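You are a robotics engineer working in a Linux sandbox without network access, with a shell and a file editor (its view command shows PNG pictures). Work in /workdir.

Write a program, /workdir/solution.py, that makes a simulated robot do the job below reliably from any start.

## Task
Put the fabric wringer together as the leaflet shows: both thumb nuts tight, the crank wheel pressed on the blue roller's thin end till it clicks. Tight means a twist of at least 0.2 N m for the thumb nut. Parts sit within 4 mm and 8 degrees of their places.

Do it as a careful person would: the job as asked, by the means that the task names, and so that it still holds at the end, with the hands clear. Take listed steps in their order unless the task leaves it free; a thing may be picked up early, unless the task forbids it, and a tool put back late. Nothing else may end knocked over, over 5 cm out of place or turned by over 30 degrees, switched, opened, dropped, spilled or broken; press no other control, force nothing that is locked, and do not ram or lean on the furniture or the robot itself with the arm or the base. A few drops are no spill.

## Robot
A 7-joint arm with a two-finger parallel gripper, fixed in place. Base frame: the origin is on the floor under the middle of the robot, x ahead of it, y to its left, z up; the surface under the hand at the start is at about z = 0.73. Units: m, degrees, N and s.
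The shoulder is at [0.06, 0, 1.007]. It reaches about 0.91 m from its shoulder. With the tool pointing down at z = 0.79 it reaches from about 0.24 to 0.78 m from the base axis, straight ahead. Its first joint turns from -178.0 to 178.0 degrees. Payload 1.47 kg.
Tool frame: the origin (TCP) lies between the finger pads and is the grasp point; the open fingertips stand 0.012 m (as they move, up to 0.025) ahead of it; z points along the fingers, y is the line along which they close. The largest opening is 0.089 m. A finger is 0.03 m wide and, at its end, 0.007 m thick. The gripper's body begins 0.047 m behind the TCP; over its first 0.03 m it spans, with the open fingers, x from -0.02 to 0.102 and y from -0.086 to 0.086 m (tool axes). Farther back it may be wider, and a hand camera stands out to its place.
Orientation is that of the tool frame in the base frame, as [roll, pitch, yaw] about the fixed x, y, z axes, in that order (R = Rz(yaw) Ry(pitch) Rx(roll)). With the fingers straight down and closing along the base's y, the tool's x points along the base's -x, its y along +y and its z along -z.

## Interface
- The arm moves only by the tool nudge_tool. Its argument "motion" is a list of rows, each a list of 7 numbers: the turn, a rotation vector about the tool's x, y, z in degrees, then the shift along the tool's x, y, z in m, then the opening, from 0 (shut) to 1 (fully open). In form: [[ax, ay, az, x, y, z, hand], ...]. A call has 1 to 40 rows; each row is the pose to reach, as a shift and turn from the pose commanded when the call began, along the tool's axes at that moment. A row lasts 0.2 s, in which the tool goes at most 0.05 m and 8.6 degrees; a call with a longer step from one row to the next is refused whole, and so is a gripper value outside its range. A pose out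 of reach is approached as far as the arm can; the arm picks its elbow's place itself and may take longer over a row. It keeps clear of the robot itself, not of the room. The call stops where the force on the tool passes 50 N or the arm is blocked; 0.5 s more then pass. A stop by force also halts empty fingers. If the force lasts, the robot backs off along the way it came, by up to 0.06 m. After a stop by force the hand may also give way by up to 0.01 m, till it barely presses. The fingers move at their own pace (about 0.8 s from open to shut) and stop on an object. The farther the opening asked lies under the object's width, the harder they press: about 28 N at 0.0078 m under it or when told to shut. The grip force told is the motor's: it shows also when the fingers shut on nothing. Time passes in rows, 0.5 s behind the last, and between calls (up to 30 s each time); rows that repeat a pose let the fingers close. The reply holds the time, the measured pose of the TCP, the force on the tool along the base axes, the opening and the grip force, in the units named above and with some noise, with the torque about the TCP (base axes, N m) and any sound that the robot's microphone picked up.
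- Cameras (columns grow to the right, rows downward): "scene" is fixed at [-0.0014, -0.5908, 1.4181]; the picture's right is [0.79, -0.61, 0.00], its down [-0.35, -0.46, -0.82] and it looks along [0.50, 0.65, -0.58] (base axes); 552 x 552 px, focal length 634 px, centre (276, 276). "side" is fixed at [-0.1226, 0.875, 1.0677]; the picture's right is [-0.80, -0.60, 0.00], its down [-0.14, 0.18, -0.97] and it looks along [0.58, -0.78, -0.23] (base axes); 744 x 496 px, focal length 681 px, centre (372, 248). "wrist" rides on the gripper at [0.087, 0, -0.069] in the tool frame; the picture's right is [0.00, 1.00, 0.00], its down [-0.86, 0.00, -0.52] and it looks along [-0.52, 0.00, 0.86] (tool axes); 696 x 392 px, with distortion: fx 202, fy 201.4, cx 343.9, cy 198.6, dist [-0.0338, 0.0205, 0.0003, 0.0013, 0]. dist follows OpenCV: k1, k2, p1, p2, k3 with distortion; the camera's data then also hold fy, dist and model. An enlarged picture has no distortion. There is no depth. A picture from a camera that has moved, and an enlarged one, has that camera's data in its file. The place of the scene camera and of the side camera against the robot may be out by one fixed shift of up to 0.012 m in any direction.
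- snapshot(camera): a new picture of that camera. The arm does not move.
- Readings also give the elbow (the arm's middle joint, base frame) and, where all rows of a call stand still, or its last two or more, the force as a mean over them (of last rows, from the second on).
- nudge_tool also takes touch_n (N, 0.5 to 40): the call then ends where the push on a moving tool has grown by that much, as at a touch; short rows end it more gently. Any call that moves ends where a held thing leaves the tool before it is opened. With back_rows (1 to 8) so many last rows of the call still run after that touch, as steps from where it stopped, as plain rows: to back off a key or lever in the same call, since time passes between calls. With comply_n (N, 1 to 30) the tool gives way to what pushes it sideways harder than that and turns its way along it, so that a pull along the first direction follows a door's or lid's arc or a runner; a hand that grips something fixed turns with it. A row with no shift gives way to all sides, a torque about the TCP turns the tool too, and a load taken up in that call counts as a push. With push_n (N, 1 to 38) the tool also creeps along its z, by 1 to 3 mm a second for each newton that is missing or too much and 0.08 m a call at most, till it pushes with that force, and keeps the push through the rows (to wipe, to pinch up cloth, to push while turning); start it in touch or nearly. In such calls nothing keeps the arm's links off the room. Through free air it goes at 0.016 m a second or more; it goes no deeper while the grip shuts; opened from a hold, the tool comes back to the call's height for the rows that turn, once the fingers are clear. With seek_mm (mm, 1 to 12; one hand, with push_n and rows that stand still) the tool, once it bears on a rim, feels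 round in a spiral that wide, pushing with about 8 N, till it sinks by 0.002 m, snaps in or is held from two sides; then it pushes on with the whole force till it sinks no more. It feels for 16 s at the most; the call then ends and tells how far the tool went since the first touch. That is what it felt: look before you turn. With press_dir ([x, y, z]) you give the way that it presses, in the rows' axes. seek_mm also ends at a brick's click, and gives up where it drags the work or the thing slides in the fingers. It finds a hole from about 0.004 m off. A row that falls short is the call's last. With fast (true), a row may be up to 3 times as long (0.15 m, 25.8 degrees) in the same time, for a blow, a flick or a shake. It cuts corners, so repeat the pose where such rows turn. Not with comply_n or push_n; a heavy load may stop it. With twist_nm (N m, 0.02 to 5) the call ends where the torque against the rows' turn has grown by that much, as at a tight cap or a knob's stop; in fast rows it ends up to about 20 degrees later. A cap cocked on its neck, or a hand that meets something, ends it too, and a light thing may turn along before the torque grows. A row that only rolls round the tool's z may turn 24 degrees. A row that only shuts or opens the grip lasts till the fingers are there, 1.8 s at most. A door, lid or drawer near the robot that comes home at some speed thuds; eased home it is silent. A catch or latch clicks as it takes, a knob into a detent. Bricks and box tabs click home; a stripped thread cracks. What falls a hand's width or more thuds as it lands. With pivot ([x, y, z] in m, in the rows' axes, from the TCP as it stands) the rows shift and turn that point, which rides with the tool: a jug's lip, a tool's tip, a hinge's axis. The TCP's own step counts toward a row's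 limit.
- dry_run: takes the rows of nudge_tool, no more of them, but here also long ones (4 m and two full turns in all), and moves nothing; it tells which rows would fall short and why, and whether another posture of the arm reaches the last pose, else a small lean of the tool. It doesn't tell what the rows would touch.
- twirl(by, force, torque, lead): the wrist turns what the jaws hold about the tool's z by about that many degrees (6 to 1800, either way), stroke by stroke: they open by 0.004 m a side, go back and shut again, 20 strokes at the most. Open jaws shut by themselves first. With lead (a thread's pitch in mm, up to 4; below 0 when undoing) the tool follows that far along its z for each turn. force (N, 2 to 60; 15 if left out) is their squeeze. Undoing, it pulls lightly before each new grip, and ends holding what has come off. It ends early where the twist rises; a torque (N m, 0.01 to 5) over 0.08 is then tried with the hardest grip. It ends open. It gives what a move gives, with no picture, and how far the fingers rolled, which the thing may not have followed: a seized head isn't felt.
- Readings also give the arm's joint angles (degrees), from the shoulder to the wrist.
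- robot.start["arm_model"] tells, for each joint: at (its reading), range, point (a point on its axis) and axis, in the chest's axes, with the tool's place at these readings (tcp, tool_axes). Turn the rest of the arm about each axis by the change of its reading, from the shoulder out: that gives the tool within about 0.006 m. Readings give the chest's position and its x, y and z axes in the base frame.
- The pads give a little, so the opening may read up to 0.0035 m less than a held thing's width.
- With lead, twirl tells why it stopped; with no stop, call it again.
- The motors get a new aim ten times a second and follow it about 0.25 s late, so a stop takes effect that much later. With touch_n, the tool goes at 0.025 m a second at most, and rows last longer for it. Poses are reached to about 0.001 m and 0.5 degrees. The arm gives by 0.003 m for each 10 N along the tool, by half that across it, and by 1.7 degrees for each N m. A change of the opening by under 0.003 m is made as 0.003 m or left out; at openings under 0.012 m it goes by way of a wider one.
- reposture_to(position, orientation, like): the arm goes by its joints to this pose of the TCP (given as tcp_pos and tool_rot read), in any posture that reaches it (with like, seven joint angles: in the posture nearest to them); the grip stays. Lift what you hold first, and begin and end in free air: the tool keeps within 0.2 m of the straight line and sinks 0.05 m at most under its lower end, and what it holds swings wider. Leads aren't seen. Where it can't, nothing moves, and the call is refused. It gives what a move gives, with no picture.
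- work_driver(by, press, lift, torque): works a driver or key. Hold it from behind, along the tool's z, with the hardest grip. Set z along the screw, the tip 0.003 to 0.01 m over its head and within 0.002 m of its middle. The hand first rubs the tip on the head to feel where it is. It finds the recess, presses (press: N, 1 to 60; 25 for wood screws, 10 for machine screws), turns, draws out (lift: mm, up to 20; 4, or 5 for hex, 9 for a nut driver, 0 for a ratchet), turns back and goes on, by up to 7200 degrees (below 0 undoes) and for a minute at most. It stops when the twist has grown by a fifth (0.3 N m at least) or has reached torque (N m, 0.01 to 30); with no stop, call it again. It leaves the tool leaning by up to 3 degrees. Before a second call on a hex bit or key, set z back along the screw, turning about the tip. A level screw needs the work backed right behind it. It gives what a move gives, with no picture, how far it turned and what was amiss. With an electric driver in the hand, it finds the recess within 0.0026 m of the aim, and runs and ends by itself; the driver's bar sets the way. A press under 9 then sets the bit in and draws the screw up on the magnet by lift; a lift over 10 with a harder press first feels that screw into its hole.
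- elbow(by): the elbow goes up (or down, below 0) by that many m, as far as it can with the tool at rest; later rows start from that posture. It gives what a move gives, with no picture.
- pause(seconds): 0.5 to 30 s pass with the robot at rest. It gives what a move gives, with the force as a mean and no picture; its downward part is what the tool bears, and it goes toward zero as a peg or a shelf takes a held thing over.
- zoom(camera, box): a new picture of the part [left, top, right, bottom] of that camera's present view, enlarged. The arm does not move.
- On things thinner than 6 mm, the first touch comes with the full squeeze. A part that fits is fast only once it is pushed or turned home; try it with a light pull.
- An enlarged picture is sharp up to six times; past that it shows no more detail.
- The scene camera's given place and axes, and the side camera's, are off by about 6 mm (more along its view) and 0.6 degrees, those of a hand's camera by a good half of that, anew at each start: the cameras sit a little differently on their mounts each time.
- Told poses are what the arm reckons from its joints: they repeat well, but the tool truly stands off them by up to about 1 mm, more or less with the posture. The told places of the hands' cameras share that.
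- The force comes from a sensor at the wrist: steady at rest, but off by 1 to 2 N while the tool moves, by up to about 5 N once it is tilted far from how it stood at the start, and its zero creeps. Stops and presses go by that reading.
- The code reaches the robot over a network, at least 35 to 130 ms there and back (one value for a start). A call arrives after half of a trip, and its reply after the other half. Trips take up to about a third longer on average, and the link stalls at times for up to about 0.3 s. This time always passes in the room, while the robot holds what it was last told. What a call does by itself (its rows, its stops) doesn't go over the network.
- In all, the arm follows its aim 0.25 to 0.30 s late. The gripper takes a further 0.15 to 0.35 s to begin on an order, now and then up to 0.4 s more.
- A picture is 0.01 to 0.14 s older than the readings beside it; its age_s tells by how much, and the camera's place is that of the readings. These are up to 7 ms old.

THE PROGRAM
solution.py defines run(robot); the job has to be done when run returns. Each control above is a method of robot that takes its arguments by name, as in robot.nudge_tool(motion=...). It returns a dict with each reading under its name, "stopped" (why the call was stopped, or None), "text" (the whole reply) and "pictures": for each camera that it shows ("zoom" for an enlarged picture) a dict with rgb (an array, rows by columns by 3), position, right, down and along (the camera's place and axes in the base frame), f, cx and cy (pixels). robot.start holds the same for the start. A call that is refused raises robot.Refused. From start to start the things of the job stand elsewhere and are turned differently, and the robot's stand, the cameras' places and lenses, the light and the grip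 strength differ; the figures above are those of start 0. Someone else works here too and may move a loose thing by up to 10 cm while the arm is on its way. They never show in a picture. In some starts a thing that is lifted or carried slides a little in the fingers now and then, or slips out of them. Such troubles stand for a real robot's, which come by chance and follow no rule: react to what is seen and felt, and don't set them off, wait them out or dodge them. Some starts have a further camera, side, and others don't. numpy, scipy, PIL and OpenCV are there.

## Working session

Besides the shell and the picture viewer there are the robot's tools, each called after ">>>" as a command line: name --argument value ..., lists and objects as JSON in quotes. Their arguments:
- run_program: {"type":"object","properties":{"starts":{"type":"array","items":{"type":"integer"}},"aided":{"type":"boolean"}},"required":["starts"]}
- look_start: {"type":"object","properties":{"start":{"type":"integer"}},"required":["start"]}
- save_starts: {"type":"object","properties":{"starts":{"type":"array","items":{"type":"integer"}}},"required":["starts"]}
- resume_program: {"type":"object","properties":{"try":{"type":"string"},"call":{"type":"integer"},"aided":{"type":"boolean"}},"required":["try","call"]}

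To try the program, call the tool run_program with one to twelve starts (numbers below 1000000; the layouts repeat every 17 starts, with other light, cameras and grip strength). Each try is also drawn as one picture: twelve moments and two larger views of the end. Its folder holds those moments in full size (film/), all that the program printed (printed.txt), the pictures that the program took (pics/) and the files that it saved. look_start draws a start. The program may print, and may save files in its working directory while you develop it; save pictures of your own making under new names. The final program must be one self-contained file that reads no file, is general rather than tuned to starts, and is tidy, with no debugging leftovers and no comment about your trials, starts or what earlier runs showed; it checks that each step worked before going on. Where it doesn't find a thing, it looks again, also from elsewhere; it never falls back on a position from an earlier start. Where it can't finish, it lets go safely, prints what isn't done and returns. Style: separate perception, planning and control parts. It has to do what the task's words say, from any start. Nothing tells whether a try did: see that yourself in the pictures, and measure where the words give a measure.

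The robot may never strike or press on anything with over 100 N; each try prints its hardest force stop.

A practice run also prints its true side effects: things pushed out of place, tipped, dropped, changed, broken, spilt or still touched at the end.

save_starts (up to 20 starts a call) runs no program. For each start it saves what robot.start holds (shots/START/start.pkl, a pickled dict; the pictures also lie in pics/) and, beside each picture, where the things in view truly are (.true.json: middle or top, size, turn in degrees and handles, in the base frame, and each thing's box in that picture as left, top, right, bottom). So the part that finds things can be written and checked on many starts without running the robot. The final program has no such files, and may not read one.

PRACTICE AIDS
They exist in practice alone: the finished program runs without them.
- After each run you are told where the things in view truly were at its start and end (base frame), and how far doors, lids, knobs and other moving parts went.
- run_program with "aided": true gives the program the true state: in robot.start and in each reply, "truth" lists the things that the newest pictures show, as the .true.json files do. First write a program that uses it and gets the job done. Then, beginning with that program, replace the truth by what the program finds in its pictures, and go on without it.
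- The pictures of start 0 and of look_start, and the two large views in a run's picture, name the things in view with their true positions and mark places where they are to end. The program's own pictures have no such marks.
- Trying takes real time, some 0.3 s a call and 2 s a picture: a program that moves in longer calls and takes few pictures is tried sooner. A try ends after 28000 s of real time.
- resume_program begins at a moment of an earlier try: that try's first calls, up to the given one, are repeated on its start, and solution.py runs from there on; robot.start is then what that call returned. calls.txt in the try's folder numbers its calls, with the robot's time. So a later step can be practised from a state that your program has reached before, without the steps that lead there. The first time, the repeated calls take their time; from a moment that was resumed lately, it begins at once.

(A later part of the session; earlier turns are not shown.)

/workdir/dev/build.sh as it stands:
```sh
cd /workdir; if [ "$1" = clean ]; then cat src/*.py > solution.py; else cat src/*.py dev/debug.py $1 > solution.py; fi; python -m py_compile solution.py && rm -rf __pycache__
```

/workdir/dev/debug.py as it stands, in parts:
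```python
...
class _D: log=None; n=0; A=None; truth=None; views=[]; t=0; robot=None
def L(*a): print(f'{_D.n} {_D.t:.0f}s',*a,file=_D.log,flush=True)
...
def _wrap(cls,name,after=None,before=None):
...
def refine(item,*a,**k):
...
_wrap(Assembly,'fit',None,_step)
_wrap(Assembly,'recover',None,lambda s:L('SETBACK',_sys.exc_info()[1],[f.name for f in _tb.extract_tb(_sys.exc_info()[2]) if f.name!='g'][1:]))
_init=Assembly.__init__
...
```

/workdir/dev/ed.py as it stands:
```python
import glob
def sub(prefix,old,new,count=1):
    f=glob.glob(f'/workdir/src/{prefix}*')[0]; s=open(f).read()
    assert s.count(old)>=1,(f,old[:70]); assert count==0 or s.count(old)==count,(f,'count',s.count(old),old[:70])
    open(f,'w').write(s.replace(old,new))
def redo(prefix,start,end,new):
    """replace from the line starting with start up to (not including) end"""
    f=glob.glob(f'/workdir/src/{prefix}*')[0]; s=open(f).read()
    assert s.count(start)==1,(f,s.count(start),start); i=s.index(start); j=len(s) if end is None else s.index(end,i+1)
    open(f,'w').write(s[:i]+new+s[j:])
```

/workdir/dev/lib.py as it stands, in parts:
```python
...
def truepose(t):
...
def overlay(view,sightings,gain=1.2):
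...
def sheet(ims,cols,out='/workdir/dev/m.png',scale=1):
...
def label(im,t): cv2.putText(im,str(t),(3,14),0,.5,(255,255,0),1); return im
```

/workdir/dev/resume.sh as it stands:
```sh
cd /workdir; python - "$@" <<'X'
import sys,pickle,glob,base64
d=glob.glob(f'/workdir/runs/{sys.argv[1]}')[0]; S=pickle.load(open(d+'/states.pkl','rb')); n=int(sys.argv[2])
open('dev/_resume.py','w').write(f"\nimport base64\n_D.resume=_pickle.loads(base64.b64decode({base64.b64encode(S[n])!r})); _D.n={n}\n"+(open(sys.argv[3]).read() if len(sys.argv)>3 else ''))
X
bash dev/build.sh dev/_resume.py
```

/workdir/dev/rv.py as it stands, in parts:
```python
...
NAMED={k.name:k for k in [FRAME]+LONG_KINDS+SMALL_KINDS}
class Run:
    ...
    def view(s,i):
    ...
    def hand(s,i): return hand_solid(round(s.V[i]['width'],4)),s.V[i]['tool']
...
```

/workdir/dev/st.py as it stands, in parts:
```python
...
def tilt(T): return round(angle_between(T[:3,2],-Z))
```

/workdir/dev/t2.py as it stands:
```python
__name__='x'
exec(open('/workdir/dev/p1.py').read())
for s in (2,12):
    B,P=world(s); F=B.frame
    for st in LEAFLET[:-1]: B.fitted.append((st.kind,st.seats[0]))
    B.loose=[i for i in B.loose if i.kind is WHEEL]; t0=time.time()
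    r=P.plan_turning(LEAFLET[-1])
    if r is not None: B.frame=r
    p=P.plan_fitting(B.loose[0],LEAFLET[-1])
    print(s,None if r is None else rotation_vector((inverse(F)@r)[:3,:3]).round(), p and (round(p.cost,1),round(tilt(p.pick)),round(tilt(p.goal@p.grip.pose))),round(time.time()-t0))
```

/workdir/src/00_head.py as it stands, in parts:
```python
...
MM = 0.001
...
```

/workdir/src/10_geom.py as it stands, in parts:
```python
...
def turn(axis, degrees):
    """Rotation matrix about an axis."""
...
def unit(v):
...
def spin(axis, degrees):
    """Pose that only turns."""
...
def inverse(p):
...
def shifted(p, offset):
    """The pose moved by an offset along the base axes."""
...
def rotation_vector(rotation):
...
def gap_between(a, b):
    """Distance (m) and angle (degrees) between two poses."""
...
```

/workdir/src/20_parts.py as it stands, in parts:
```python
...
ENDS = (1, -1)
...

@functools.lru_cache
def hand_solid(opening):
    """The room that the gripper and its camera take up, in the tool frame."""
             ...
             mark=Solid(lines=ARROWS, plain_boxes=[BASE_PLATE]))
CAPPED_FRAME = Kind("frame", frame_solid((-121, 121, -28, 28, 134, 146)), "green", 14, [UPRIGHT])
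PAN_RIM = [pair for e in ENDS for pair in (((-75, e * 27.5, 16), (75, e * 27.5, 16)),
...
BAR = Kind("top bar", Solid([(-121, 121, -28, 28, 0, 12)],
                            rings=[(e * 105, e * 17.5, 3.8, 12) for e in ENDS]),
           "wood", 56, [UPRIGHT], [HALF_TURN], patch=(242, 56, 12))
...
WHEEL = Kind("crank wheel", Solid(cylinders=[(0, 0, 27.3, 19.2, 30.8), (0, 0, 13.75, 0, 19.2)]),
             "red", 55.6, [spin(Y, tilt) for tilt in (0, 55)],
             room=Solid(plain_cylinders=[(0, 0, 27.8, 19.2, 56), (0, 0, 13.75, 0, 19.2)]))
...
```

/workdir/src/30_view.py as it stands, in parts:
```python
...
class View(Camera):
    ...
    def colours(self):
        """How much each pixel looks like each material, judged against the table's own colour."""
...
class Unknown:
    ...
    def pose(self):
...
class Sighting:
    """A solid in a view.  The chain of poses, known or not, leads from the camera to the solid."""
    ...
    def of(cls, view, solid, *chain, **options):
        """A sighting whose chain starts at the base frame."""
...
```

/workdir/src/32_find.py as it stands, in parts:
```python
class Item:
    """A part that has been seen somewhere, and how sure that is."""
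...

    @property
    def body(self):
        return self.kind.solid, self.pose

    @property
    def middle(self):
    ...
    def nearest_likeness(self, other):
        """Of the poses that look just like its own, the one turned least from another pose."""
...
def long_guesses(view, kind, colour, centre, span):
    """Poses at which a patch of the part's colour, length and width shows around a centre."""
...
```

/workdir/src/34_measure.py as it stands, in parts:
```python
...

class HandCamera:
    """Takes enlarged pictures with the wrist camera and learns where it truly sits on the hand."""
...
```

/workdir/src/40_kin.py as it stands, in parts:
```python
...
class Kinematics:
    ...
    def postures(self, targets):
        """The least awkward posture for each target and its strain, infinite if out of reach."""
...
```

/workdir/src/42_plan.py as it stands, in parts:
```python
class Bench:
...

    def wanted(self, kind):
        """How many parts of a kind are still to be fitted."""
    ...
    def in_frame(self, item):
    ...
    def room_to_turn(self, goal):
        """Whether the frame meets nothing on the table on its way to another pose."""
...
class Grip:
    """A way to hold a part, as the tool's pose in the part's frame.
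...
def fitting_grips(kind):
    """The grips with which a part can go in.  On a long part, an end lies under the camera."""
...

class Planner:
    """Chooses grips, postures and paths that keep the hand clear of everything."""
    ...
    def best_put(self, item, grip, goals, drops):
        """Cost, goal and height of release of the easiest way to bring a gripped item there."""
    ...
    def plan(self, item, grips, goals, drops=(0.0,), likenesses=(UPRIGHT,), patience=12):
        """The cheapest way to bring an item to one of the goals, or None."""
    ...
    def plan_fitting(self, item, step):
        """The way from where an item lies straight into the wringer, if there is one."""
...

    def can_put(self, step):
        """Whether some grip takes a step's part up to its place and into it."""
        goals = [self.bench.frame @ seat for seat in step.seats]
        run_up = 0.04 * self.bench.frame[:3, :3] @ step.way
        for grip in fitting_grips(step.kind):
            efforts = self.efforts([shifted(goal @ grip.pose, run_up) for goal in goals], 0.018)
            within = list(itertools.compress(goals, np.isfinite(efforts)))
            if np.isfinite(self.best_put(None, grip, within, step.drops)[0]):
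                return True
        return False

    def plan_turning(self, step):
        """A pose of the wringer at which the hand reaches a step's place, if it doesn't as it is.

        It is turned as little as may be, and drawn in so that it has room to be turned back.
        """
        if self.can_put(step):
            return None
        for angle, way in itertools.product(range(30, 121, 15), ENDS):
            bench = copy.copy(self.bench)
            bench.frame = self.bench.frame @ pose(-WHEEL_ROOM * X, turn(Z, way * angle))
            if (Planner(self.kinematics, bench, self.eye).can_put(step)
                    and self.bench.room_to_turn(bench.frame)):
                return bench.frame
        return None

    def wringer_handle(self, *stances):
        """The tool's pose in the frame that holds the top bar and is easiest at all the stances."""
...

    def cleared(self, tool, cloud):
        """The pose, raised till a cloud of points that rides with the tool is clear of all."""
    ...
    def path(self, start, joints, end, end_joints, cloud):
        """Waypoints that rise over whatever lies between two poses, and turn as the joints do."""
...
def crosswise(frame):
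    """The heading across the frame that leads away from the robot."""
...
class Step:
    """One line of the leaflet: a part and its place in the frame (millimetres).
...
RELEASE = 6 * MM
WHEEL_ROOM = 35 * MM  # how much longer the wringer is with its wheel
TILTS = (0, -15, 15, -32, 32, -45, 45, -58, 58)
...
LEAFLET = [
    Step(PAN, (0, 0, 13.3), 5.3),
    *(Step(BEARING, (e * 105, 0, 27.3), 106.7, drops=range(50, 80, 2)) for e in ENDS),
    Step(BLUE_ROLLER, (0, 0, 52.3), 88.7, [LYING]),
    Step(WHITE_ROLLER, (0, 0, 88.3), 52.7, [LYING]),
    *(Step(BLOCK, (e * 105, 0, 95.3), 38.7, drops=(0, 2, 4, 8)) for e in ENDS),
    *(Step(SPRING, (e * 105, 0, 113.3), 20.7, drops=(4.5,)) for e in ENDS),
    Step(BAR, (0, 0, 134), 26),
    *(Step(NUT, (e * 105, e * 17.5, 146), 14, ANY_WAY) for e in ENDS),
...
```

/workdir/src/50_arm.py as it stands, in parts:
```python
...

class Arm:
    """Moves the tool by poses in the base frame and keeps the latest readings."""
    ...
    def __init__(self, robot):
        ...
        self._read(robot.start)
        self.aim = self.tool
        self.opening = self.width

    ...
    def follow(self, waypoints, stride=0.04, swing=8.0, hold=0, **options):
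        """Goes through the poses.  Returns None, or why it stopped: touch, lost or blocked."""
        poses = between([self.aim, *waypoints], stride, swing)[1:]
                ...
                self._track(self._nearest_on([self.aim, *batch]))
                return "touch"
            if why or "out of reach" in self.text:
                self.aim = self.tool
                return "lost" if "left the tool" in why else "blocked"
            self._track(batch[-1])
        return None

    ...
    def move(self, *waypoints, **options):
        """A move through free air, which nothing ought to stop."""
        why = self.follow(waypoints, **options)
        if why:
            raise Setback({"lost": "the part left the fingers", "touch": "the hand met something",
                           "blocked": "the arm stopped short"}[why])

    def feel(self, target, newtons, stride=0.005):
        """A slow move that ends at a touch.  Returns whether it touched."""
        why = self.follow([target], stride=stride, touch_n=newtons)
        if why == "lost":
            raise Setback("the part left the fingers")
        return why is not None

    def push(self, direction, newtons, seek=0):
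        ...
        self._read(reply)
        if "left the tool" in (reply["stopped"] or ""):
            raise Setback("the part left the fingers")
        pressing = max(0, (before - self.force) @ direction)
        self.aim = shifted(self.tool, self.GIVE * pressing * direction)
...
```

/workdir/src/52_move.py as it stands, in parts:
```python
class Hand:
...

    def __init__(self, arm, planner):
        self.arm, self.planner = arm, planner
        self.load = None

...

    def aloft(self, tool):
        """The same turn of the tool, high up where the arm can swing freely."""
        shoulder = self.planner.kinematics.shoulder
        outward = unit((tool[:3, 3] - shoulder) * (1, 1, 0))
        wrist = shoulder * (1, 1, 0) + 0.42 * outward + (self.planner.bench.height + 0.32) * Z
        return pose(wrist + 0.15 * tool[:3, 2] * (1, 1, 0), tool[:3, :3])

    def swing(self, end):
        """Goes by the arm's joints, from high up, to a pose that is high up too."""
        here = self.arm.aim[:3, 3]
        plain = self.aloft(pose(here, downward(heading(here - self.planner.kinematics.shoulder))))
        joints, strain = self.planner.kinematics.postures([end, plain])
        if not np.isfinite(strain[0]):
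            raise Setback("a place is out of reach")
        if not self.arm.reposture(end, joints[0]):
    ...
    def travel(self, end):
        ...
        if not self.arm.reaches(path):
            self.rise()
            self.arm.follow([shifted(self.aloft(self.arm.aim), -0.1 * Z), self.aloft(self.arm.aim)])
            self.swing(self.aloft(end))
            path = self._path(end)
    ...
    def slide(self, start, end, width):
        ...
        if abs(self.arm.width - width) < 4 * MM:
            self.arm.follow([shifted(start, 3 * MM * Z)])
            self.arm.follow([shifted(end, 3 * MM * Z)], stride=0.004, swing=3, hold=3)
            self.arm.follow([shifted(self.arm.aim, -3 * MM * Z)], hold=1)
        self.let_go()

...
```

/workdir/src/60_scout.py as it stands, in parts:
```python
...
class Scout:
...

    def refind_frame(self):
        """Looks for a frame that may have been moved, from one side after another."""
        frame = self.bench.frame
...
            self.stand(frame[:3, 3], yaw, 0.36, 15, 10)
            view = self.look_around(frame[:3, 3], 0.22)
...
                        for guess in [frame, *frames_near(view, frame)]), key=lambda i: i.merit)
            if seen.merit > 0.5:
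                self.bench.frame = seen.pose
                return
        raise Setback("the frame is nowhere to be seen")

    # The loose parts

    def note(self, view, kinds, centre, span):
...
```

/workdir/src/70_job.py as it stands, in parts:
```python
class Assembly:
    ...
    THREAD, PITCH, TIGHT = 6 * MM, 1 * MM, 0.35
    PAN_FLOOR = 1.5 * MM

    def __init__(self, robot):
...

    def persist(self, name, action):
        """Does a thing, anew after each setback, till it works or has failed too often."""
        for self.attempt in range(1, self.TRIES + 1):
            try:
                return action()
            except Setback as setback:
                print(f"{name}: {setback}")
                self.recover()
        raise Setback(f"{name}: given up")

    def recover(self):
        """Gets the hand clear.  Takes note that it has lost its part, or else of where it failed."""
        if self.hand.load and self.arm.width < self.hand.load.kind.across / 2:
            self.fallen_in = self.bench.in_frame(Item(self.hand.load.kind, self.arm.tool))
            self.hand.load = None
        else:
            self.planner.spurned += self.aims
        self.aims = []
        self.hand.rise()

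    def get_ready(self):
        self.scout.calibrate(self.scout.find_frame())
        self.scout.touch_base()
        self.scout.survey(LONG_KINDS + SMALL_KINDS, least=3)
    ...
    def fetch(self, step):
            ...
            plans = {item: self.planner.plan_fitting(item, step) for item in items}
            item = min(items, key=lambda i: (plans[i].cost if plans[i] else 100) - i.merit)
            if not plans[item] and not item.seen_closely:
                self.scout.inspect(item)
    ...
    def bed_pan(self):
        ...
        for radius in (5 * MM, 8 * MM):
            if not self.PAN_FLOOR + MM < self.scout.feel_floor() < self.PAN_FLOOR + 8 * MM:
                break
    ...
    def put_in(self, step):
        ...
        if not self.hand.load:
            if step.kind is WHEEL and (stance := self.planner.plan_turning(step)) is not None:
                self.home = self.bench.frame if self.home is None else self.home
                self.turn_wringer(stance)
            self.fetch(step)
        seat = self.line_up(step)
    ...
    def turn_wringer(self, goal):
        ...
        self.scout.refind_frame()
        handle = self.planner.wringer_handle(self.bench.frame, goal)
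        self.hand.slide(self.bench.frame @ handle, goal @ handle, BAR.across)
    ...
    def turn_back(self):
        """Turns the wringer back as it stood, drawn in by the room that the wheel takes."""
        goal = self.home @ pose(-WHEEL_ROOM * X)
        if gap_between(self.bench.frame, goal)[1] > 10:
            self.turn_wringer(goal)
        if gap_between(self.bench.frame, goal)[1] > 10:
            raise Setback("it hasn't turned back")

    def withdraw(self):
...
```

```bash
cd /workdir && grep -A16 -m1 "STEP crank" runs/031_start12/log.txt | cut -c1-170; cat > dev/t3.py <<'E'
exec(open('/workdir/dev/rv.py').read())
R=Run('031_start5')
for i in range(105,124):
    z=R.V[i]; t=[t for t in z['truth'] if t['name']=='wringer frame']
    print(i,z['n'],t and (np.round(t[0]['centre'],3).tolist()[:2],t[0]['yaw']),end='; ')
print()
R=Run('031_start12'); ims=[]
for i,z in enumerate(R.V):
    if z['by']=='refind_frame':
        t=[t for t in z['truth'] if t['name']=='wringer frame'][0]; T=truepose(t)
        if len(ims)<6:
            v=R.view(i); sc=[R.hand(i)]+[(NAMED[n].room,T@p) for n,p in z['fitted'] if n!='top bar']
            S=Sighting.of(v,CAPPED_FRAME.solid,T,screens=sc); seen=refine(Item(CAPPED_FRAME,T),[v],(7,7,1,0,0,3),3*MM,[sc])
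            ims.append(label(overlay(v,[S],1.3),f'{i} {seen.merit:.2f}'))
            print(i,z['n'],(inverse(z['frame'])@T)[:3,3]*1e3,rotation_vector((inverse(z['frame'])@T)[:3,:3]),round(seen.merit,2))
sheet(ims[:4],2)
E
OMP_NUM_THREADS=1 python dev/t3.py
```

```text
467 1056s STEP crank wheel 1
470 1064s  refind [-0.6  0.8 -1.4][ 0.  0. -0.]
474 1076s   feel False from [-0.8 -0.2 -0.3] at [ -0.   -0.  155.7] off [-0.  -0.  -0.8] F [ 0.1  0.  -0.2] T [1. 0. 0.] w 0.0719
490 1106s SETBACK the frame is nowhere to be seen ['fit', 'put_in', 'turn_wringer', 'refind_frame']
490 1106s STEP crank wheel 2
496 1117s   locate ('crank wheel', 0.84)
496 1117s  confirm crank wheel pic108 [1.2 1.5 0.7][ 1.3 -0.3 -0. ] up 1.0 z 0.0 true[ 0.9 -1.1 12.6] tilt0
496 1117s  pick crank wheel cost 2.3 tilt 45 69 drop 0 open 72 [-19.  43.   4.  82.  31.  85.  43.]
498 1122s   feel False from [ 0.5 -0.1  0.7] at [-322.3  -59.3   32.7] off [ 0.1 -0.5  0.6] F [0.  0.1 0.1] T [-2.  2.  2.] w 0.0728
500 1124s   load pic109 0.89 [-0.4 -0.  -0.1][ 0.   0.1 -0. ] true[ 1.4 -0.1 -0.8] tilt0 hold 0.94
502 1126s   dry would fall short: row 15, 16, 17, 18, 19, 20, 21, 22, 23 (row 15: the arm is stretched; short by 0.02 m and 313.0 degrees; another posture of the arm reac
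503 1129s SETBACK a place is out of reach ['fit', 'put_in', 'line_up', 'aim_at', 'travel', 'swing']
503 1129s STEP crank wheel 3
503 1129s  set_down [585.1  21.1 739. ]
506 1133s   load pic110 0.88 [0.  0.2 0. ][0. 0. 0.] true[ 1.2  0.1 -0.9] tilt0 
508 1136s   feel True from [0.1 0.  0.5] at [-322.7  -59.8   32.9] off [-0.1 -0.8  6.4] F [-0.1  0.2  0.5] T [-1.  1.  1.] w 0.0557
517 1149s   locate ('crank wheel', 0.86)
105 483 ([0.488, -0.03], -90.0); 106 486 ([0.488, -0.03], -90.0); 107 489 ([0.488, -0.03], -90.0); 108 493 ([0.488, -0.03], -90.0); 109 499 ([0.488, -0.03], -90.0); 110 504 ([0.488, -0.03], -90.0); 111 512 ([0.488, -0.03], -90.0); 112 515 ([0.488, -0.03], -90.0); 113 519 ([0.488, -0.03], -90.0); 114 524 ([0.488, -0.03], -90.0); 115 526 ([0.488, -0.03], -90.0); 116 532 ([0.442, 0.003], -116.0); 117 540 ([0.442, 0.003], -116.0); 118 543 ([0.442, 0.003], -116.0); 119 547 ([0.442, 0.003], -116.0); 120 552 ([0.442, 0.003], -116.0); 121 557 ([0.442, 0.003], -116.0); 122 565 ([0.442, 0.003], -116.0); 123 568 ([0.442, 0.003], -116.0); Traceback (most recent call last):
  File "/workdir/dev/t3.py", line 16, in <module>
    sheet(ims[:4],2)
    ~~~~~^^^^^^^^^^^
  File "<string>", line 22, in sheet
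ValueError: max() iterable argument is empty
```

View /workdir/dev/m.png

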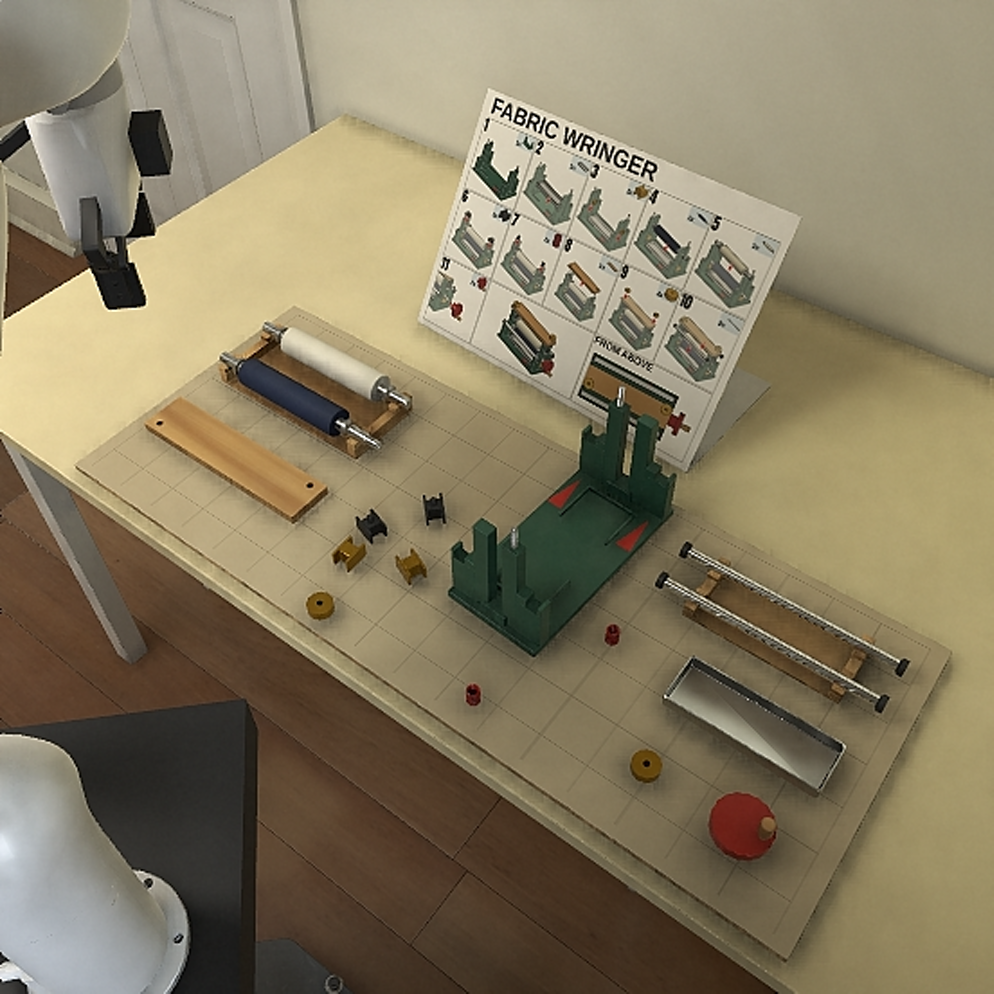

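```bash
cd /workdir && awk '$1>=517 && $1<=535' runs/031_start5/log.txt | cut -c1-260; sed -n 1,3p runs/031_start5/calls.txt | cut -c1-200; grep -E "^ *(52[6-9]|53[0-2])\b" runs/031_start5/calls.txt | cut -c1-200; sed -i "s/z\['by'\]=='refind_frame'/z['n']>=470 and z['n']<=490/; s/^for i in range(105,124)/for i in range(0)/" dev/t3.py;  OMP_NUM_THREADS=1 python dev/t3.py
```

```text
517 1118s   feel False from [-0.7  0.1 -0.1] at [ 374.5 -163.8   33.9] off [-0.3  0.4  0.1] F [0.  0.3 0. ] T [-4. -2.  0.] w 0.0716
519 1120s   load pic113 0.73 [-0.7  0.5 -0. ][ 0.1  0.1 -1.2] true[ 1.  -0.8 -0.6] tilt0 hold 0.90
524 1129s   load pic114 0.74 [-0.3  0.1 -0.1][-0. -0. -0.] true[ 1.9 -0.7  0.1] tilt90 
524 1129s   frame pic114 0.84 0.35 [0.4 0.8 1.8][ 0.  0. -0.]
526 1132s   load pic115 0.85 [-0.8 -0.2 -1.2][-0.1 -0.   0.1] true[ 1.8 -0.1  0.6] tilt90 SLID
526 1132s  set_down [ 328.1 -400.3  738.8]
527 1132s   dry would fall short: row 25, 26 (row 25: joint 7 at its end (1 is at the shoulder); short by 0.003 m and 86.0 degrees; another posture of the arm reaches the last 
530 1140s   reposture True [-73.   -2.7   7.4 111.2  35.8  99.7  52.4]
532 1143s   load pic116 0.95 [ 0.3  0.3 -2.5][-0.4 -7.3  0.4] true[-0.1 -1.4  1.4] tilt7 SLID
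534 1147s   feel True from [-0.2 -0.2 -0.2] at [ 372.8 -162.6   32.6] off [0.7 0.2 7.3] F [ 0.1 -0.2  0.7] T [1. 0. 2.] w 0.0552
1 3.8 s reposture_to
2 3.9 s zoom
3 4.3 s dry_run
526 1131.7 s zoom
527 1132.2 s dry_run
528 1133.2 s nudge_tool
529 1135.6 s nudge_tool
530 1139.5 s reposture_to
531 1143.1 s nudge_tool
532 1143.2 s zoom

103 470 [-0.39 -0.05 -0.94] [ 0.    0.   -0.25] 0.9
104 484 [ 9.97  0.   -0.01] [  0.     0.   -18.25] 0.89
105 487 [ 9.97  0.   -0.01] [  0.     0.   -18.25] 0.7
106 490 [ 9.97  0.   -0.01] [  0.     0.   -18.25] 0.84
```

View /workdir/dev/m.png

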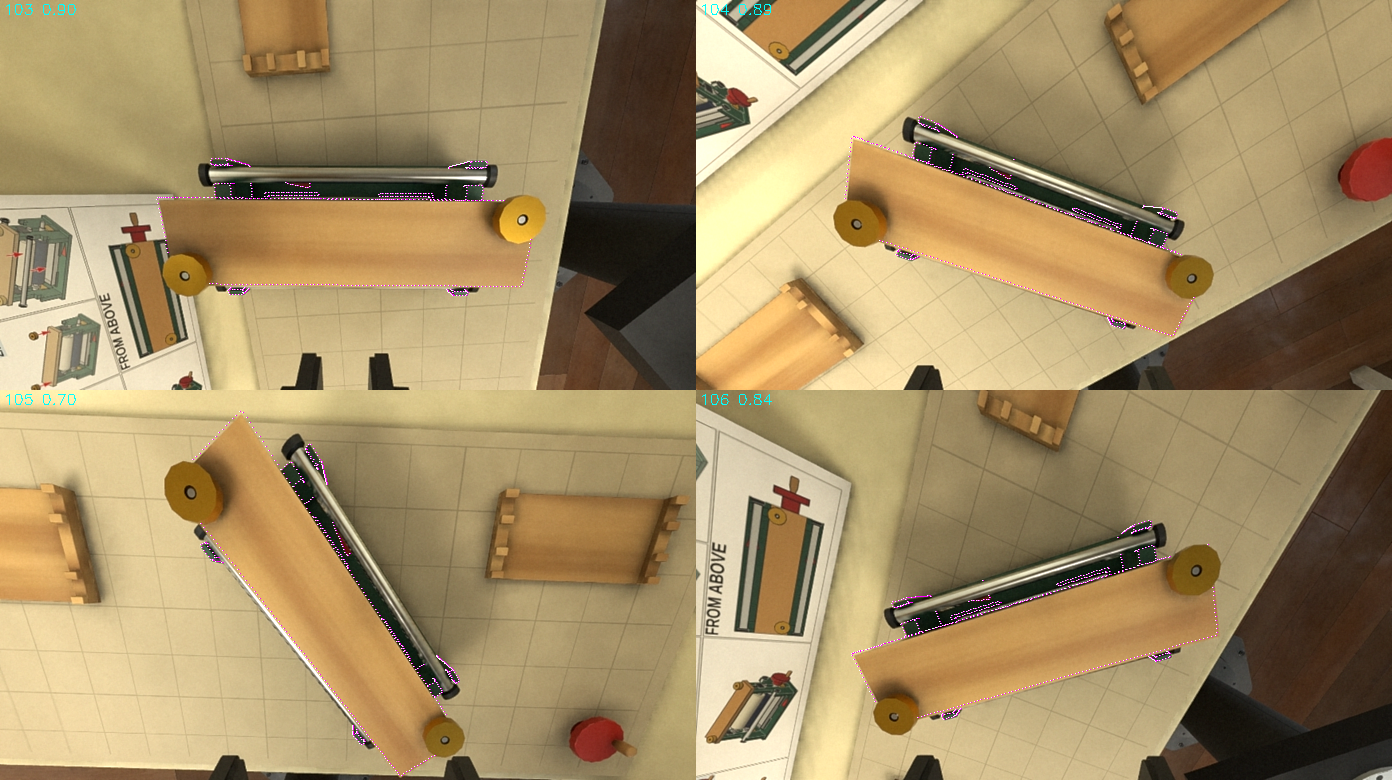

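```bash
cd /workdir && cat > dev/e1.py <<'E'
exec(open('/workdir/dev/ed.py').read())
sub('70','    PAN_FLOOR = 1.5 * MM\n','    PAN_FLOOR = 4 * MM\n')
sub('70','if not self.PAN_FLOOR + MM < self.scout.feel_floor() < self.PAN_FLOOR + 8 * MM:','if not 1.2 * MM < self.scout.feel_floor() - self.PAN_FLOOR < 8 * MM:')
sub('50','''class Arm:''','''class Dropped(Setback):
    """The part has left the fingers."""

    def __init__(self):
        super().__init__("the part left the fingers")


class Arm:''')
sub('50','''        if why:
            raise Setback({"lost": "the part left the fingers", "touch": "the hand met something",
                           "blocked": "the arm stopped short"}[why])''','''        if why:
            raise Setback("the arm stopped short")''')
sub('50','''        why = self.follow([target], stride=stride, touch_n=newtons)
        if why == "lost":
            raise Setback("the part left the fingers")
        return why is not None''','''        return self.follow([target], stride=stride, touch_n=newtons)''')
sub('50','''        why = self.follow(waypoints, **options)
        if why:
''','''        if self.follow(waypoints, **options):
''')
sub('50','''"""Goes through the poses.  Returns None, or why it stopped: touch, lost or blocked."""''','''"""Goes through the poses.  Returns whether a touch or a block has stopped it."""''')
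sub('50','''                return "touch"
            if why or "out of reach" in self.text:
                self.aim = self.tool
                return "lost" if "left the tool" in why else "blocked"
            self._track(batch[-1])
        return None''','''                return True
            if why or "out of reach" in self.text:
                self._halt(why)
                return True
            self._track(batch[-1])
        return False

    def _halt(self, why):
        """Takes the arm's pose as its aim after a call that has ended early."""
        self.aim = self.tool
        if "left the tool" in why:
            raise Dropped''')
sub('50','''        if "left the tool" in (reply["stopped"] or ""):
            raise Setback("the part left the fingers")
        pressing''','''        self._halt(reply["stopped"] or "")
        pressing''')
sub('50','''            self.aim = self.tool
            raise Setback(reply["stopped"])''','''            self._halt(reply["stopped"])
            raise Setback("the arm stopped short")''')
sub('52','''            raise Setback("the part left the fingers")''','''            raise Dropped''')
redo('70','    def persist(','    def get_ready(','''    def persist(self, name, action):
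        """Does a thing, anew after each setback, till it works or has failed too often."""
        for self.attempt in range(1, self.TRIES + 1):
            try:
                if self.attempt > 1:
                    self.hand.rise()
                return action()
            except Setback as setback:
                print(f"{name}: {setback}")
                self.take_note(setback)
        raise Setback("given up")

    def take_note(self, setback):
        """Notes that the hand has lost its part, or else the pose at which it has failed."""
        load = self.hand.load
        if load and (isinstance(setback, Dropped) or self.arm.width < load.kind.across / 2):
            self.fallen_in = self.bench.in_frame(Item(load.kind, self.arm.tool @ load.pose))
            self.hand.load = None
        else:
            self.planner.spurned += self.aims
        self.aims = []

''')
redo('52','    def aloft(','    def swing(','''    def aloft(self, tool):
        """The same turn of the tool, high up where the arm can swing freely."""
        shoulder = self.planner.kinematics.shoulder
        outward = unit((tool[:3, 3] - shoulder) * (1, 1, 0))
        above = (shoulder + 0.15 * tool[:3, 2]) * (1, 1, 0) + (self.planner.bench.height + 0.32) * Z
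        options = [pose(above + radius * outward, tool[:3, :3]) for radius in (0.42, 0.5, 0.34, 0.58)]
        return options[np.isfinite(self.planner.kinematics.postures(options)[1]).argmax()]

    def climb(self):
        """Goes high up without turning, over whatever lies on the way."""
        here, joints = self.arm.aim, self.arm.joints
        self.arm.follow(self.planner.path(here, joints, self.aloft(here), joints, self.cloud()))

''')
sub('52','''            self.rise()
            self.arm.follow([shifted(self.aloft(self.arm.aim), -0.1 * Z), self.aloft(self.arm.aim)])
''','''            self.climb()
''')
sub('52','''            self.arm.follow([shifted(start, 3 * MM * Z)])
            self.arm.follow([shifted(end, 3 * MM * Z)], stride=0.004, swing=3, hold=3)
            self.arm.follow([shifted(self.arm.aim, -3 * MM * Z)], hold=1)
''','''            square, end = self.arm.width, shifted(end, self.EASING * Z)
            way = np.sign(rotation_vector(start[:3, :3].T @ end[:3, :3])[2])
            self.arm.follow([shifted(start, self.EASING * Z)])
            if not self.arm.follow([end], stride=0.004, swing=3):
                self.arm.follow([end @ spin(Z, way * skew(square, self.arm.width))], swing=3)
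            self.arm.follow([shifted(self.arm.aim, -self.EASING * Z)])
''')
sub('52','''    def __init__(self, arm, planner):
        self.arm, self.planner = arm, planner
        self.load = None''','''    EASING = 4 * MM  # the arm's give, lifted by this much, takes about 13 N off a heavy thing

    def __init__(self, arm, planner):
        self.arm, self.planner = arm, planner
        self.load = None''')
sub('20','''@functools.lru_cache
def hand_solid''','''def skew(width, opening):
    """By how many degrees a bar of some width is askew when it holds the fingers that far open."""
    angles = np.radians(np.arange(25))
    return np.interp(opening, width / np.cos(angles) + 30 * MM * np.tan(angles), np.degrees(angles))


@functools.lru_cache
def hand_solid''')
redo('42','    def can_put(','    def cleared(','''    def put_cost(self, step):
        """The cost of the easiest grip that takes a step's part up to its place and into it."""
        goals, costs = [self.bench.frame @ seat for seat in step.seats], []
        run_up = 0.04 * self.bench.frame[:3, :3] @ step.way
        for grip in fitting_grips(step.kind):
            efforts = self.efforts([shifted(goal @ grip.pose, run_up) for goal in goals], 0.018)
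            within = list(itertools.compress(goals, np.isfinite(efforts)))
            costs.append(grip.cost + self.best_put(None, grip, within, step.drops)[0])
        return min(costs)

    def plan_turning(self, step):
        """A pose of the wringer at which the hand reaches a step's place, if it doesn't as it is.

        The wringer is also drawn in, so that it has room to be turned back.
        """
        if np.isfinite(self.put_cost(step)):
            return None
        best = (np.inf, None)
        for angle, way in itertools.product(range(30, 121, 15), ENDS):
            bench = copy.copy(self.bench)
            bench.frame = self.bench.frame @ pose(-WHEEL_ROOM * X, turn(Z, way * angle))
            cost = Planner(self.kinematics, bench, self.eye).put_cost(step) + angle / 90
            if cost < best[0] and self.bench.room_to_turn(bench.frame):
                best = (cost, bench.frame)
        return best[1]

    def wringer_handle(self, goal):
        """The tool's pose in the frame that holds the top bar best on the way to a goal."""
        def cost(handle):
            joints, strains = self.kinematics.postures([self.bench.frame @ handle, goal @ handle])
            return strains.sum() + np.ptp(joints, axis=0).max() / 100

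        grips = [Grip(BAR.across, (0, 0, 12), e * Y, -Z, 11) for e in ENDS]
        return min((BAR_SEAT @ grip.pose for grip in grips), key=cost)

''')
sub('70','wringer_handle(self.bench.frame, goal)','wringer_handle(goal)')
sub('20','CAPPED_FRAME =','BAR_SEAT = pose(134 * MM * Z)\nCAPPED_FRAME =')
sub('42','Step(BAR, (0, 0, 134), 26)','Step(BAR, BAR_SEAT[:3, 3] / MM, 26)')
sub('34','''class HandCamera:''','''def frames_under_bar(view, frame):
    """Poses around a former one at which the frame would stand under something like its top bar."""
    bars = long_guesses(view, BAR, view.colours["wood"], (frame @ BAR_SEAT)[:3, 3], 0.55)
    return [Item(BAR, bar).nearest_likeness(frame) @ inverse(BAR_SEAT) for bar in bars]


class HandCamera:''')
redo('60','    def refind_frame(','    # The loose parts','''    def refind_frame(self):
        """Looks for a frame that may have been moved, from one side after another."""
        frame = self.bench.frame
        near = frames_under_bar if self.bench.capped else frames_near
        for yaw in crosswise(frame) + np.array([0, 35, -35]):
            self.stand(frame[:3, 3], yaw, 0.40, 15, 10)
            view = self.look_around(frame[:3, 3], 0.24)
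            seen = max((self.fit_frame(view, guess, (7, 7, 1, 0, 0, 3), 7 * MM)
                        for guess in [frame, *near(view, frame)]), key=lambda i: i.merit)
            if seen.merit > 0.5:
                self.bench.frame = seen.pose
                return
        raise Setback("the frame is nowhere to be seen")

''')
sub('42','''    def wanted(self, kind):''','''    @property
    def capped(self):
        return not self.wanted(BAR)

    def wanted(self, kind):''')
sub('70','''        goal = self.home @ pose(-WHEEL_ROOM * X)
        if gap_between(self.bench.frame, goal)[1] > 10:
            self.turn_wringer(goal)
        if gap_between(self.bench.frame, goal)[1] > 10:
            raise Setback("it hasn't turned back")
''','''        goal = self.home @ pose(-WHEEL_ROOM * X)
        self.turn_wringer(goal)
        distance, angle = gap_between(self.bench.frame, self.home)
        if distance > 0.045 or angle > 15:
            raise Setback("it doesn't stand as before")
''')
sub('42','WHEEL_ROOM = 35 * MM','WHEEL_ROOM = 33 * MM')
E
python dev/e1.py; sed -i "s/_wrap(Assembly,'recover',None,lambda s:/_wrap(Assembly,'take_note',None,lambda s,e:/" dev/debug.py; grep -n '"lost"\|"touch"\|"blocked"' src/*; cat > dev/t3.py <<'E'
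exec(open('/workdir/dev/rv.py').read())
for n,idx in (('031_start12',(103,104,105,106)),('031_start5',(122,))):
  R=Run(n)
  for i in idx:
    z=R.V[i]; t=[t for t in z['truth'] if t['name']=='wringer frame'][0]; T=truepose(t); v=R.view(i); best=None; t0=time.time()
    for g in frames_under_bar(v,z['frame']):
        seen=Item(CAPPED_FRAME,shifted(g,(z['height']-g[2,3])*Z))
        for reach in (7*MM,2*MM):
            sc=[R.hand(i)]+[(NAMED[n].room,seen.pose@p) for n,p in z['fitted'] if n!='top bar']
            seen=refine(seen,[v],(7,7,1,0,0,3),reach,[sc])
        if best is None or seen.merit>best.merit: best=seen; G=g
    print(i,best and (round(best.merit,2),(inverse(T)@G)[:3,3]*1e3,(inverse(T)@best.pose)[:3,3]*1e3,rotation_vector((inverse(T)@best.pose)[:3,:3])),round(time.time()-t0,1))
E
OMP_NUM_THREADS=1 python dev/t3.py;  OMP_NUM_THREADS=1 python dev/t2.py; bash dev/resume.sh 031_start12 467
```

```text
103 (np.float64(0.89), array([3.62, 1.36, 0.94]), array([-0.17,  0.88, -0.45]), array([0.  , 0.  , 0.24])) 0.6
104 (np.float64(0.88), array([-7.78,  0.66,  0.01]), array([-0.66,  1.3 , -0.39]), array([0.  , 0.  , 0.01])) 1.1
105 (np.float64(0.83), array([-7.78,  0.66,  0.01]), array([-0.84,  1.15,  0.07]), array([0.  , 0.  , 0.07])) 1.5
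106 (np.float64(0.86), array([-7.78,  0.66,  0.01]), array([-0.77,  1.4 , -0.18]), array([0.  , 0.  , 0.01])) 0.6
122 (np.float64(0.61), array([ 9.04, -0.09, -0.13]), array([ 0.98, -0.69,  0.64]), array([ 0.  ,  0.  , -0.16])) 1.6
2 None (np.float64(1.5), 45, 69) 1
12 [ 0.  0. 60.] (np.float64(2.3), 45, 69) 4
```

```bash
cd /workdir && cat >> dev/t2.py <<'E'
B.frame=F
for a in (-120,-105,-90,-75,-60,45,60,75,90,105,120):
    b=copy.copy(B); b.frame=F@pose(-WHEEL_ROOM*X,turn(Z,a)); Q=Planner(P.kinematics,b,P.eye); p=Q.plan_fitting(B.loose[0],LEAFLET[-1])
    print(a,round(Q.put_cost(LEAFLET[-1]),2),B.room_to_turn(b.frame),p and (round(p.cost,1),round(tilt(p.pick)),round(tilt(p.goal@p.grip.pose))))
E
OMP_NUM_THREADS=1 python dev/t2.py
```

```text
2 None (np.float64(1.5), 45, 69) 1
12 [ 0.  0. 60.] (np.float64(2.3), 45, 69) 5
-120 0.44 False (np.float64(1.0), 45, 52)
-105 0.76 False (np.float64(1.1), 45, 52)
-90 0.45 False (np.float64(1.3), 45, 45)
-75 0.49 False (np.float64(1.4), 45, 45)
-60 inf False None
45 inf True None
60 0.56 True (np.float64(2.3), 45, 69)
75 0.67 True (np.float64(1.4), 45, 45)
90 0.87 False (np.float64(1.2), 45, 52)
105 0.41 False (np.float64(1.0), 45, 52)
120 0.48 False (np.float64(1.0), 45, 69)
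```

```bash
cd /workdir && cat > dev/e1.py <<'E'
exec(open('/workdir/dev/ed.py').read())
redo('42','    def put_cost(','    def wringer_handle(','''    def can_put(self, step):
        """Whether some grip takes a step's part up to its place and into it."""
        goals = [self.bench.frame @ seat for seat in step.seats]
        run_up = 0.04 * self.bench.frame[:3, :3] @ step.way
        for grip in fitting_grips(step.kind):
            efforts = self.efforts([shifted(goal @ grip.pose, run_up) for goal in goals], 0.018)
            within = list(itertools.compress(goals, np.isfinite(efforts)))
            if np.isfinite(self.best_put(None, grip, within, step.drops)[0]):
                return True
        return False

    def plan_turning(self, item, step):
        """A pose of the wringer at which the hand reaches a step's place, if it doesn't as it is.

        The wringer is also drawn in, so that it has room to be turned back.
        """
        if self.can_put(step):
            return None
        options = []
        for angle, way in itertools.product(range(30, 121, 15), ENDS):
            other = Planner(self.kinematics, copy.copy(self.bench), self.eye)
            stance = other.bench.frame = self.bench.frame @ pose(-WHEEL_ROOM * X, turn(Z, way * angle))
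            if self.bench.room_to_turn(stance) and other.can_put(step):
                options.append((cost_of(other.plan_fitting(item, step)) + angle / 90, stance))
        return min(options, key=lambda option: option[0])[1] if options else None

''')
sub('42','''class Planner:''','''def cost_of(plan):
    return plan.cost if plan else 100


class Planner:''')
sub('70','''key=lambda i: (plans[i].cost if plans[i] else 100) - i.merit)
''','''key=lambda i: cost_of(plans[i]) - i.merit)
            if kind is WHEEL and (stance := self.planner.plan_turning(item, step)) is not None:
                self.home = self.bench.frame if self.home is None else self.home
                self.turn_wringer(stance)
                continue
''')
sub('70','''            if step.kind is WHEEL and (stance := self.planner.plan_turning(step)) is not None:
                self.home = self.bench.frame if self.home is None else self.home
                self.turn_wringer(stance)
            self.fetch(step)''','''            self.fetch(step)''')
E
python dev/e1.py; sed -i 's/plan_turning(LEAFLET/plan_turning(B.loose[0],LEAFLET/; /^B.frame=F/,$d' dev/t2.py; OMP_NUM_THREADS=1 python dev/t2.py; cat >> dev/debug.py <<'E'
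_wrap(None,'skew',lambda r,b,*a:L('  skew',round(r,1),a,_D.A.arm.force,_D.A.arm.torque))
E
bash dev/resume.sh 031_start12 467
```

```text
2 None (np.float64(1.5), 45, 69) 1
12 [ 0.  0. 75.] (np.float64(1.4), 45, 45) 1
```

>>> resume_program --try "031_start12" --call 467 --aided true

```text
start 12: the program ran to its end; ended at 1254 s after 112 calls; force stops 0; side effects: none; picture: runs/032_start12/film.png
truly, at the start (base frame, m): wringer frame middle [0.494, 0.342, 0.819], turned 41.0 degrees; drip pan middle [0.628, 0.119, 0.747], turned -45.0 degrees; blue drive roller middle [0.221, 0.596, 0.764], turned -135.0 degrees; white roller middle [0.265, 0.654, 0.764], turned -135.0 degrees; top bar middle [0.144, 0.532, 0.745], turned -45.0 degrees; brass bearing middle [0.269, 0.371, 0.748], turned -42.0 degrees; pressure block middle [0.363, 0.419, 0.752], turned -179.0 degrees; red spring middle [0.377, 0.185, 0.749], turned -125.0 degrees; guide rod middle [0.667, 0.2, 0.757], turned 45.0 degrees; brass bearing middle [0.332, 0.344, 0.748], turned 23.0 degrees; pressure block middle [0.294, 0.404, 0.752], turned 28.0 degrees; red spring middle [0.521, 0.231, 0.749], turned 146.0 degrees; guide rod middle [0.701, 0.234, 0.757], turned 45.0 degrees; thumb nut middle [0.237, 0.308, 0.746], turned 175.0 degrees; thumb nut middle [0.521, 0.091, 0.746], turned -45.0 degrees; crank wheel middle [0.585, 0.02, 0.767], turned -45.0 degrees
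truly, at the end (base frame, m): wringer frame middle [0.465, 0.321, 0.819], turned 42.0 degrees; drip pan middle [0.464, 0.32, 0.76], turned 42.0 degrees; blue drive roller middle [0.471, 0.327, 0.791], turned -47.0 degrees; white roller middle [0.463, 0.32, 0.827], turned 133.0 degrees; top bar middle [0.464, 0.321, 0.879], turned -138.0 degrees; brass bearing middle [0.543, 0.391, 0.775], turned -138.0 degrees; pressure block middle [0.543, 0.391, 0.847], turned 43.0 degrees; red spring middle [0.387, 0.251, 0.862], turned 172.0 degrees; guide rod middle [0.435, 0.355, 0.809], turned -47.0 degrees; brass bearing middle [0.387, 0.25, 0.775], turned 42.0 degrees; pressure block middle [0.386, 0.25, 0.847], turned -138.0 degrees; red spring middle [0.543, 0.391, 0.862], turned 64.0 degrees; guide rod middle [0.497, 0.288, 0.809], turned 132.0 degrees; thumb nut middle [0.531, 0.405, 0.892], turned 130.0 degrees; thumb nut middle [0.399, 0.237, 0.892], turned -48.0 degrees; crank wheel middle [0.573, 0.422, 0.791], turned -47.0 degrees
crank wheel: it has slid in the fingers
crank wheel: it has slid in the fingers
The wringer is assembled.
real 333 cpu 26
```

```bash
cd /workdir && grep -v "locate\|confirm" runs/032_start12/log.txt | cut -c1-165 | sed 's/  */ /g' | grep -v "feel False\|STEP\|dry"
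```

```text
471 1066s refind [-0.5 0.7 -1.4][0. 0. 0.1]
478 1083s skew 15.1 (0.056, 0.0661) [ -2.5 0.7 -15.1] [-0.1 0.3 -1.2]
486 1094s refind [ 6.9 0.5 -0.6][ 0. 0. -0.8]
486 1094s turned [ 6.9 0.5 -1.5][ 0. 0. -0.8] true[0. 0.5 0.6] tilt0
492 1104s pick crank wheel cost 1.4 tilt 45 45 drop 0 open 72 [-17. 43. 1. 82. 33. 85. 42.]
496 1112s load pic4 0.75 [-0.5 0.1 -0.1][-0.1 0.1 0.7] true[ 2.1 -0.7 -1.4] tilt1 hold 0.95
500 1121s load pic5 0.68 [-0.1 -0. -0.1][-0. 0. 0.2] true[ 1.7 -0.2 -1.8] tilt90 
500 1121s frame pic5 0.69 0.26 [-0.2 0.2 0.5][0. 0. 0.]
502 1124s load pic6 0.88 [ 0.2 -0.2 -2.4][-0.1 -0.4 0.1] true[1.7 0.1 0.4] tilt90 SLID
502 1124s set_down [585. 21.5 739. ]
505 1132s load pic7 0.74 [ 2.7 0. -1.6][-0.2 -3.4 0.3] true[-0.3 -0.5 2.4] tilt4 SLID
507 1137s feel True from [-0. -1.1 0.4] at [-331.2 21.3 35.8] off [-0.1 -1.5 7.4] F [-0.1 -0.1 1. ] T [-1. -3. -2.] w 0.0551
510 1140s SETBACK it has slid in the fingers ['fit', 'put_in', 'line_up', 'aim_at', 'sight', 'watch_load']
517 1146s pick crank wheel cost 1.4 tilt 45 45 drop 0 open 72 [-16. 44. 0. 82. 34. 86. 41.]
521 1152s load pic10 0.73 [-0.3 0.1 -0.1][ 0. 0.1 -0.5] true[ 1.6 -0.2 -1.2] tilt0 hold 0.95
525 1160s load pic11 0.97 [ 4. -0.3 -1.1][-0.3 -3.5 0.3] true[-0.2 0.1 2. ] tilt87 SLID
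525 1160s set_down [584.8 24.5 739. ]
528 1167s load pic12 0.88 [ 3.3 -0.1 -0.3][-0.3 -3.8 0.3] true[ 0.1 -0.2 1.6] tilt1 SLID
530 1171s feel True from [-0.7 -0.5 0.7] at [-329.3 21.2 37. ] off [-0.9 -0.6 7.7] F [ 0.4 -0.2 0.6] T [3. 2. 2.] w 0.0551
533 1175s SETBACK it has slid in the fingers ['fit', 'put_in', 'line_up', 'aim_at', 'sight', 'watch_load']
539 1180s pick crank wheel cost 1.4 tilt 45 45 drop 0 open 72 [-15. 43. -2. 82. 36. 86. 40.]
543 1188s load pic15 0.74 [-0.5 -0. 0. ][ 0.1 0. -0.6] true[ 1.8 -0.5 -1.4] tilt0 hold 0.92
547 1196s load pic16 0.71 [-0. 0.2 -0. ][-0. -0. 0.] true[ 1.7 -0.5 -1.1] tilt90 
547 1196s frame pic16 0.74 0.28 [-0.7 0. 0.7][0. 0. 0.]
549 1199s load pic17 0.52 [-0.1 -0.1 -0. ][ 0. -0. -0.] true[ 1.7 -0.2 -0.9] tilt90 
549 1199s frame pic17 0.75 0.41 [ 0.9 -0.4 0.3][0. 0. 0.]
552 1203s feel True from [-0.6 0.6 -0.9] at [168.5 0.8 59.9] off [ 6.8 0.9 -0.2] F [-0.1 0.1 -0.2] T [-2. -1. 0.] w 0.0551
553 1210s ! nudge_tool stopped in row 4: it sank and bears again, or is held from two sides; the commanded pose is now the measured one heard: snap
553 1210s push 7 0.004 in row 4: it sank and bears again, or is held from two sides; the commanded pose is now the measured one at [150.3 1.9 57.1] F [-1.8 4.
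553 1210s ease True 9.0 [-1.7 1.4 -3.3]
559 1218s frame pic18 0.75 0.36 [ 0. -0.2 1.7][0. 0. 0.]
559 1218s fitted crank wheel 0.92 None pic18:0.92/0.38 true[-6.6 8.7 -2.1] tilt90
562 1222s refind [-0.5 0.8 -2.8][ 0. 0. -0.]
569 1239s skew 17.7 (0.056, 0.0684) [ -3.4 -1.1 -12.1] [0.2 0.1 1.1]
572 1244s ! nudge_tool None out of reach, approached as far as the arm can: row 1 (row 1: the arm can't take that pose from this posture; short by 0.0 m and 3.0 de
577 1250s refind [-3. 3.5 -0. ][0. 0. 1.]
577 1250s turned [-3. 3.5 -0.9][0. 0. 1.] true[ 1.1 -0.2 -0. ] tilt0
```

```bash
cd /workdir && bash dev/build.sh
```

```text
(no output)
```

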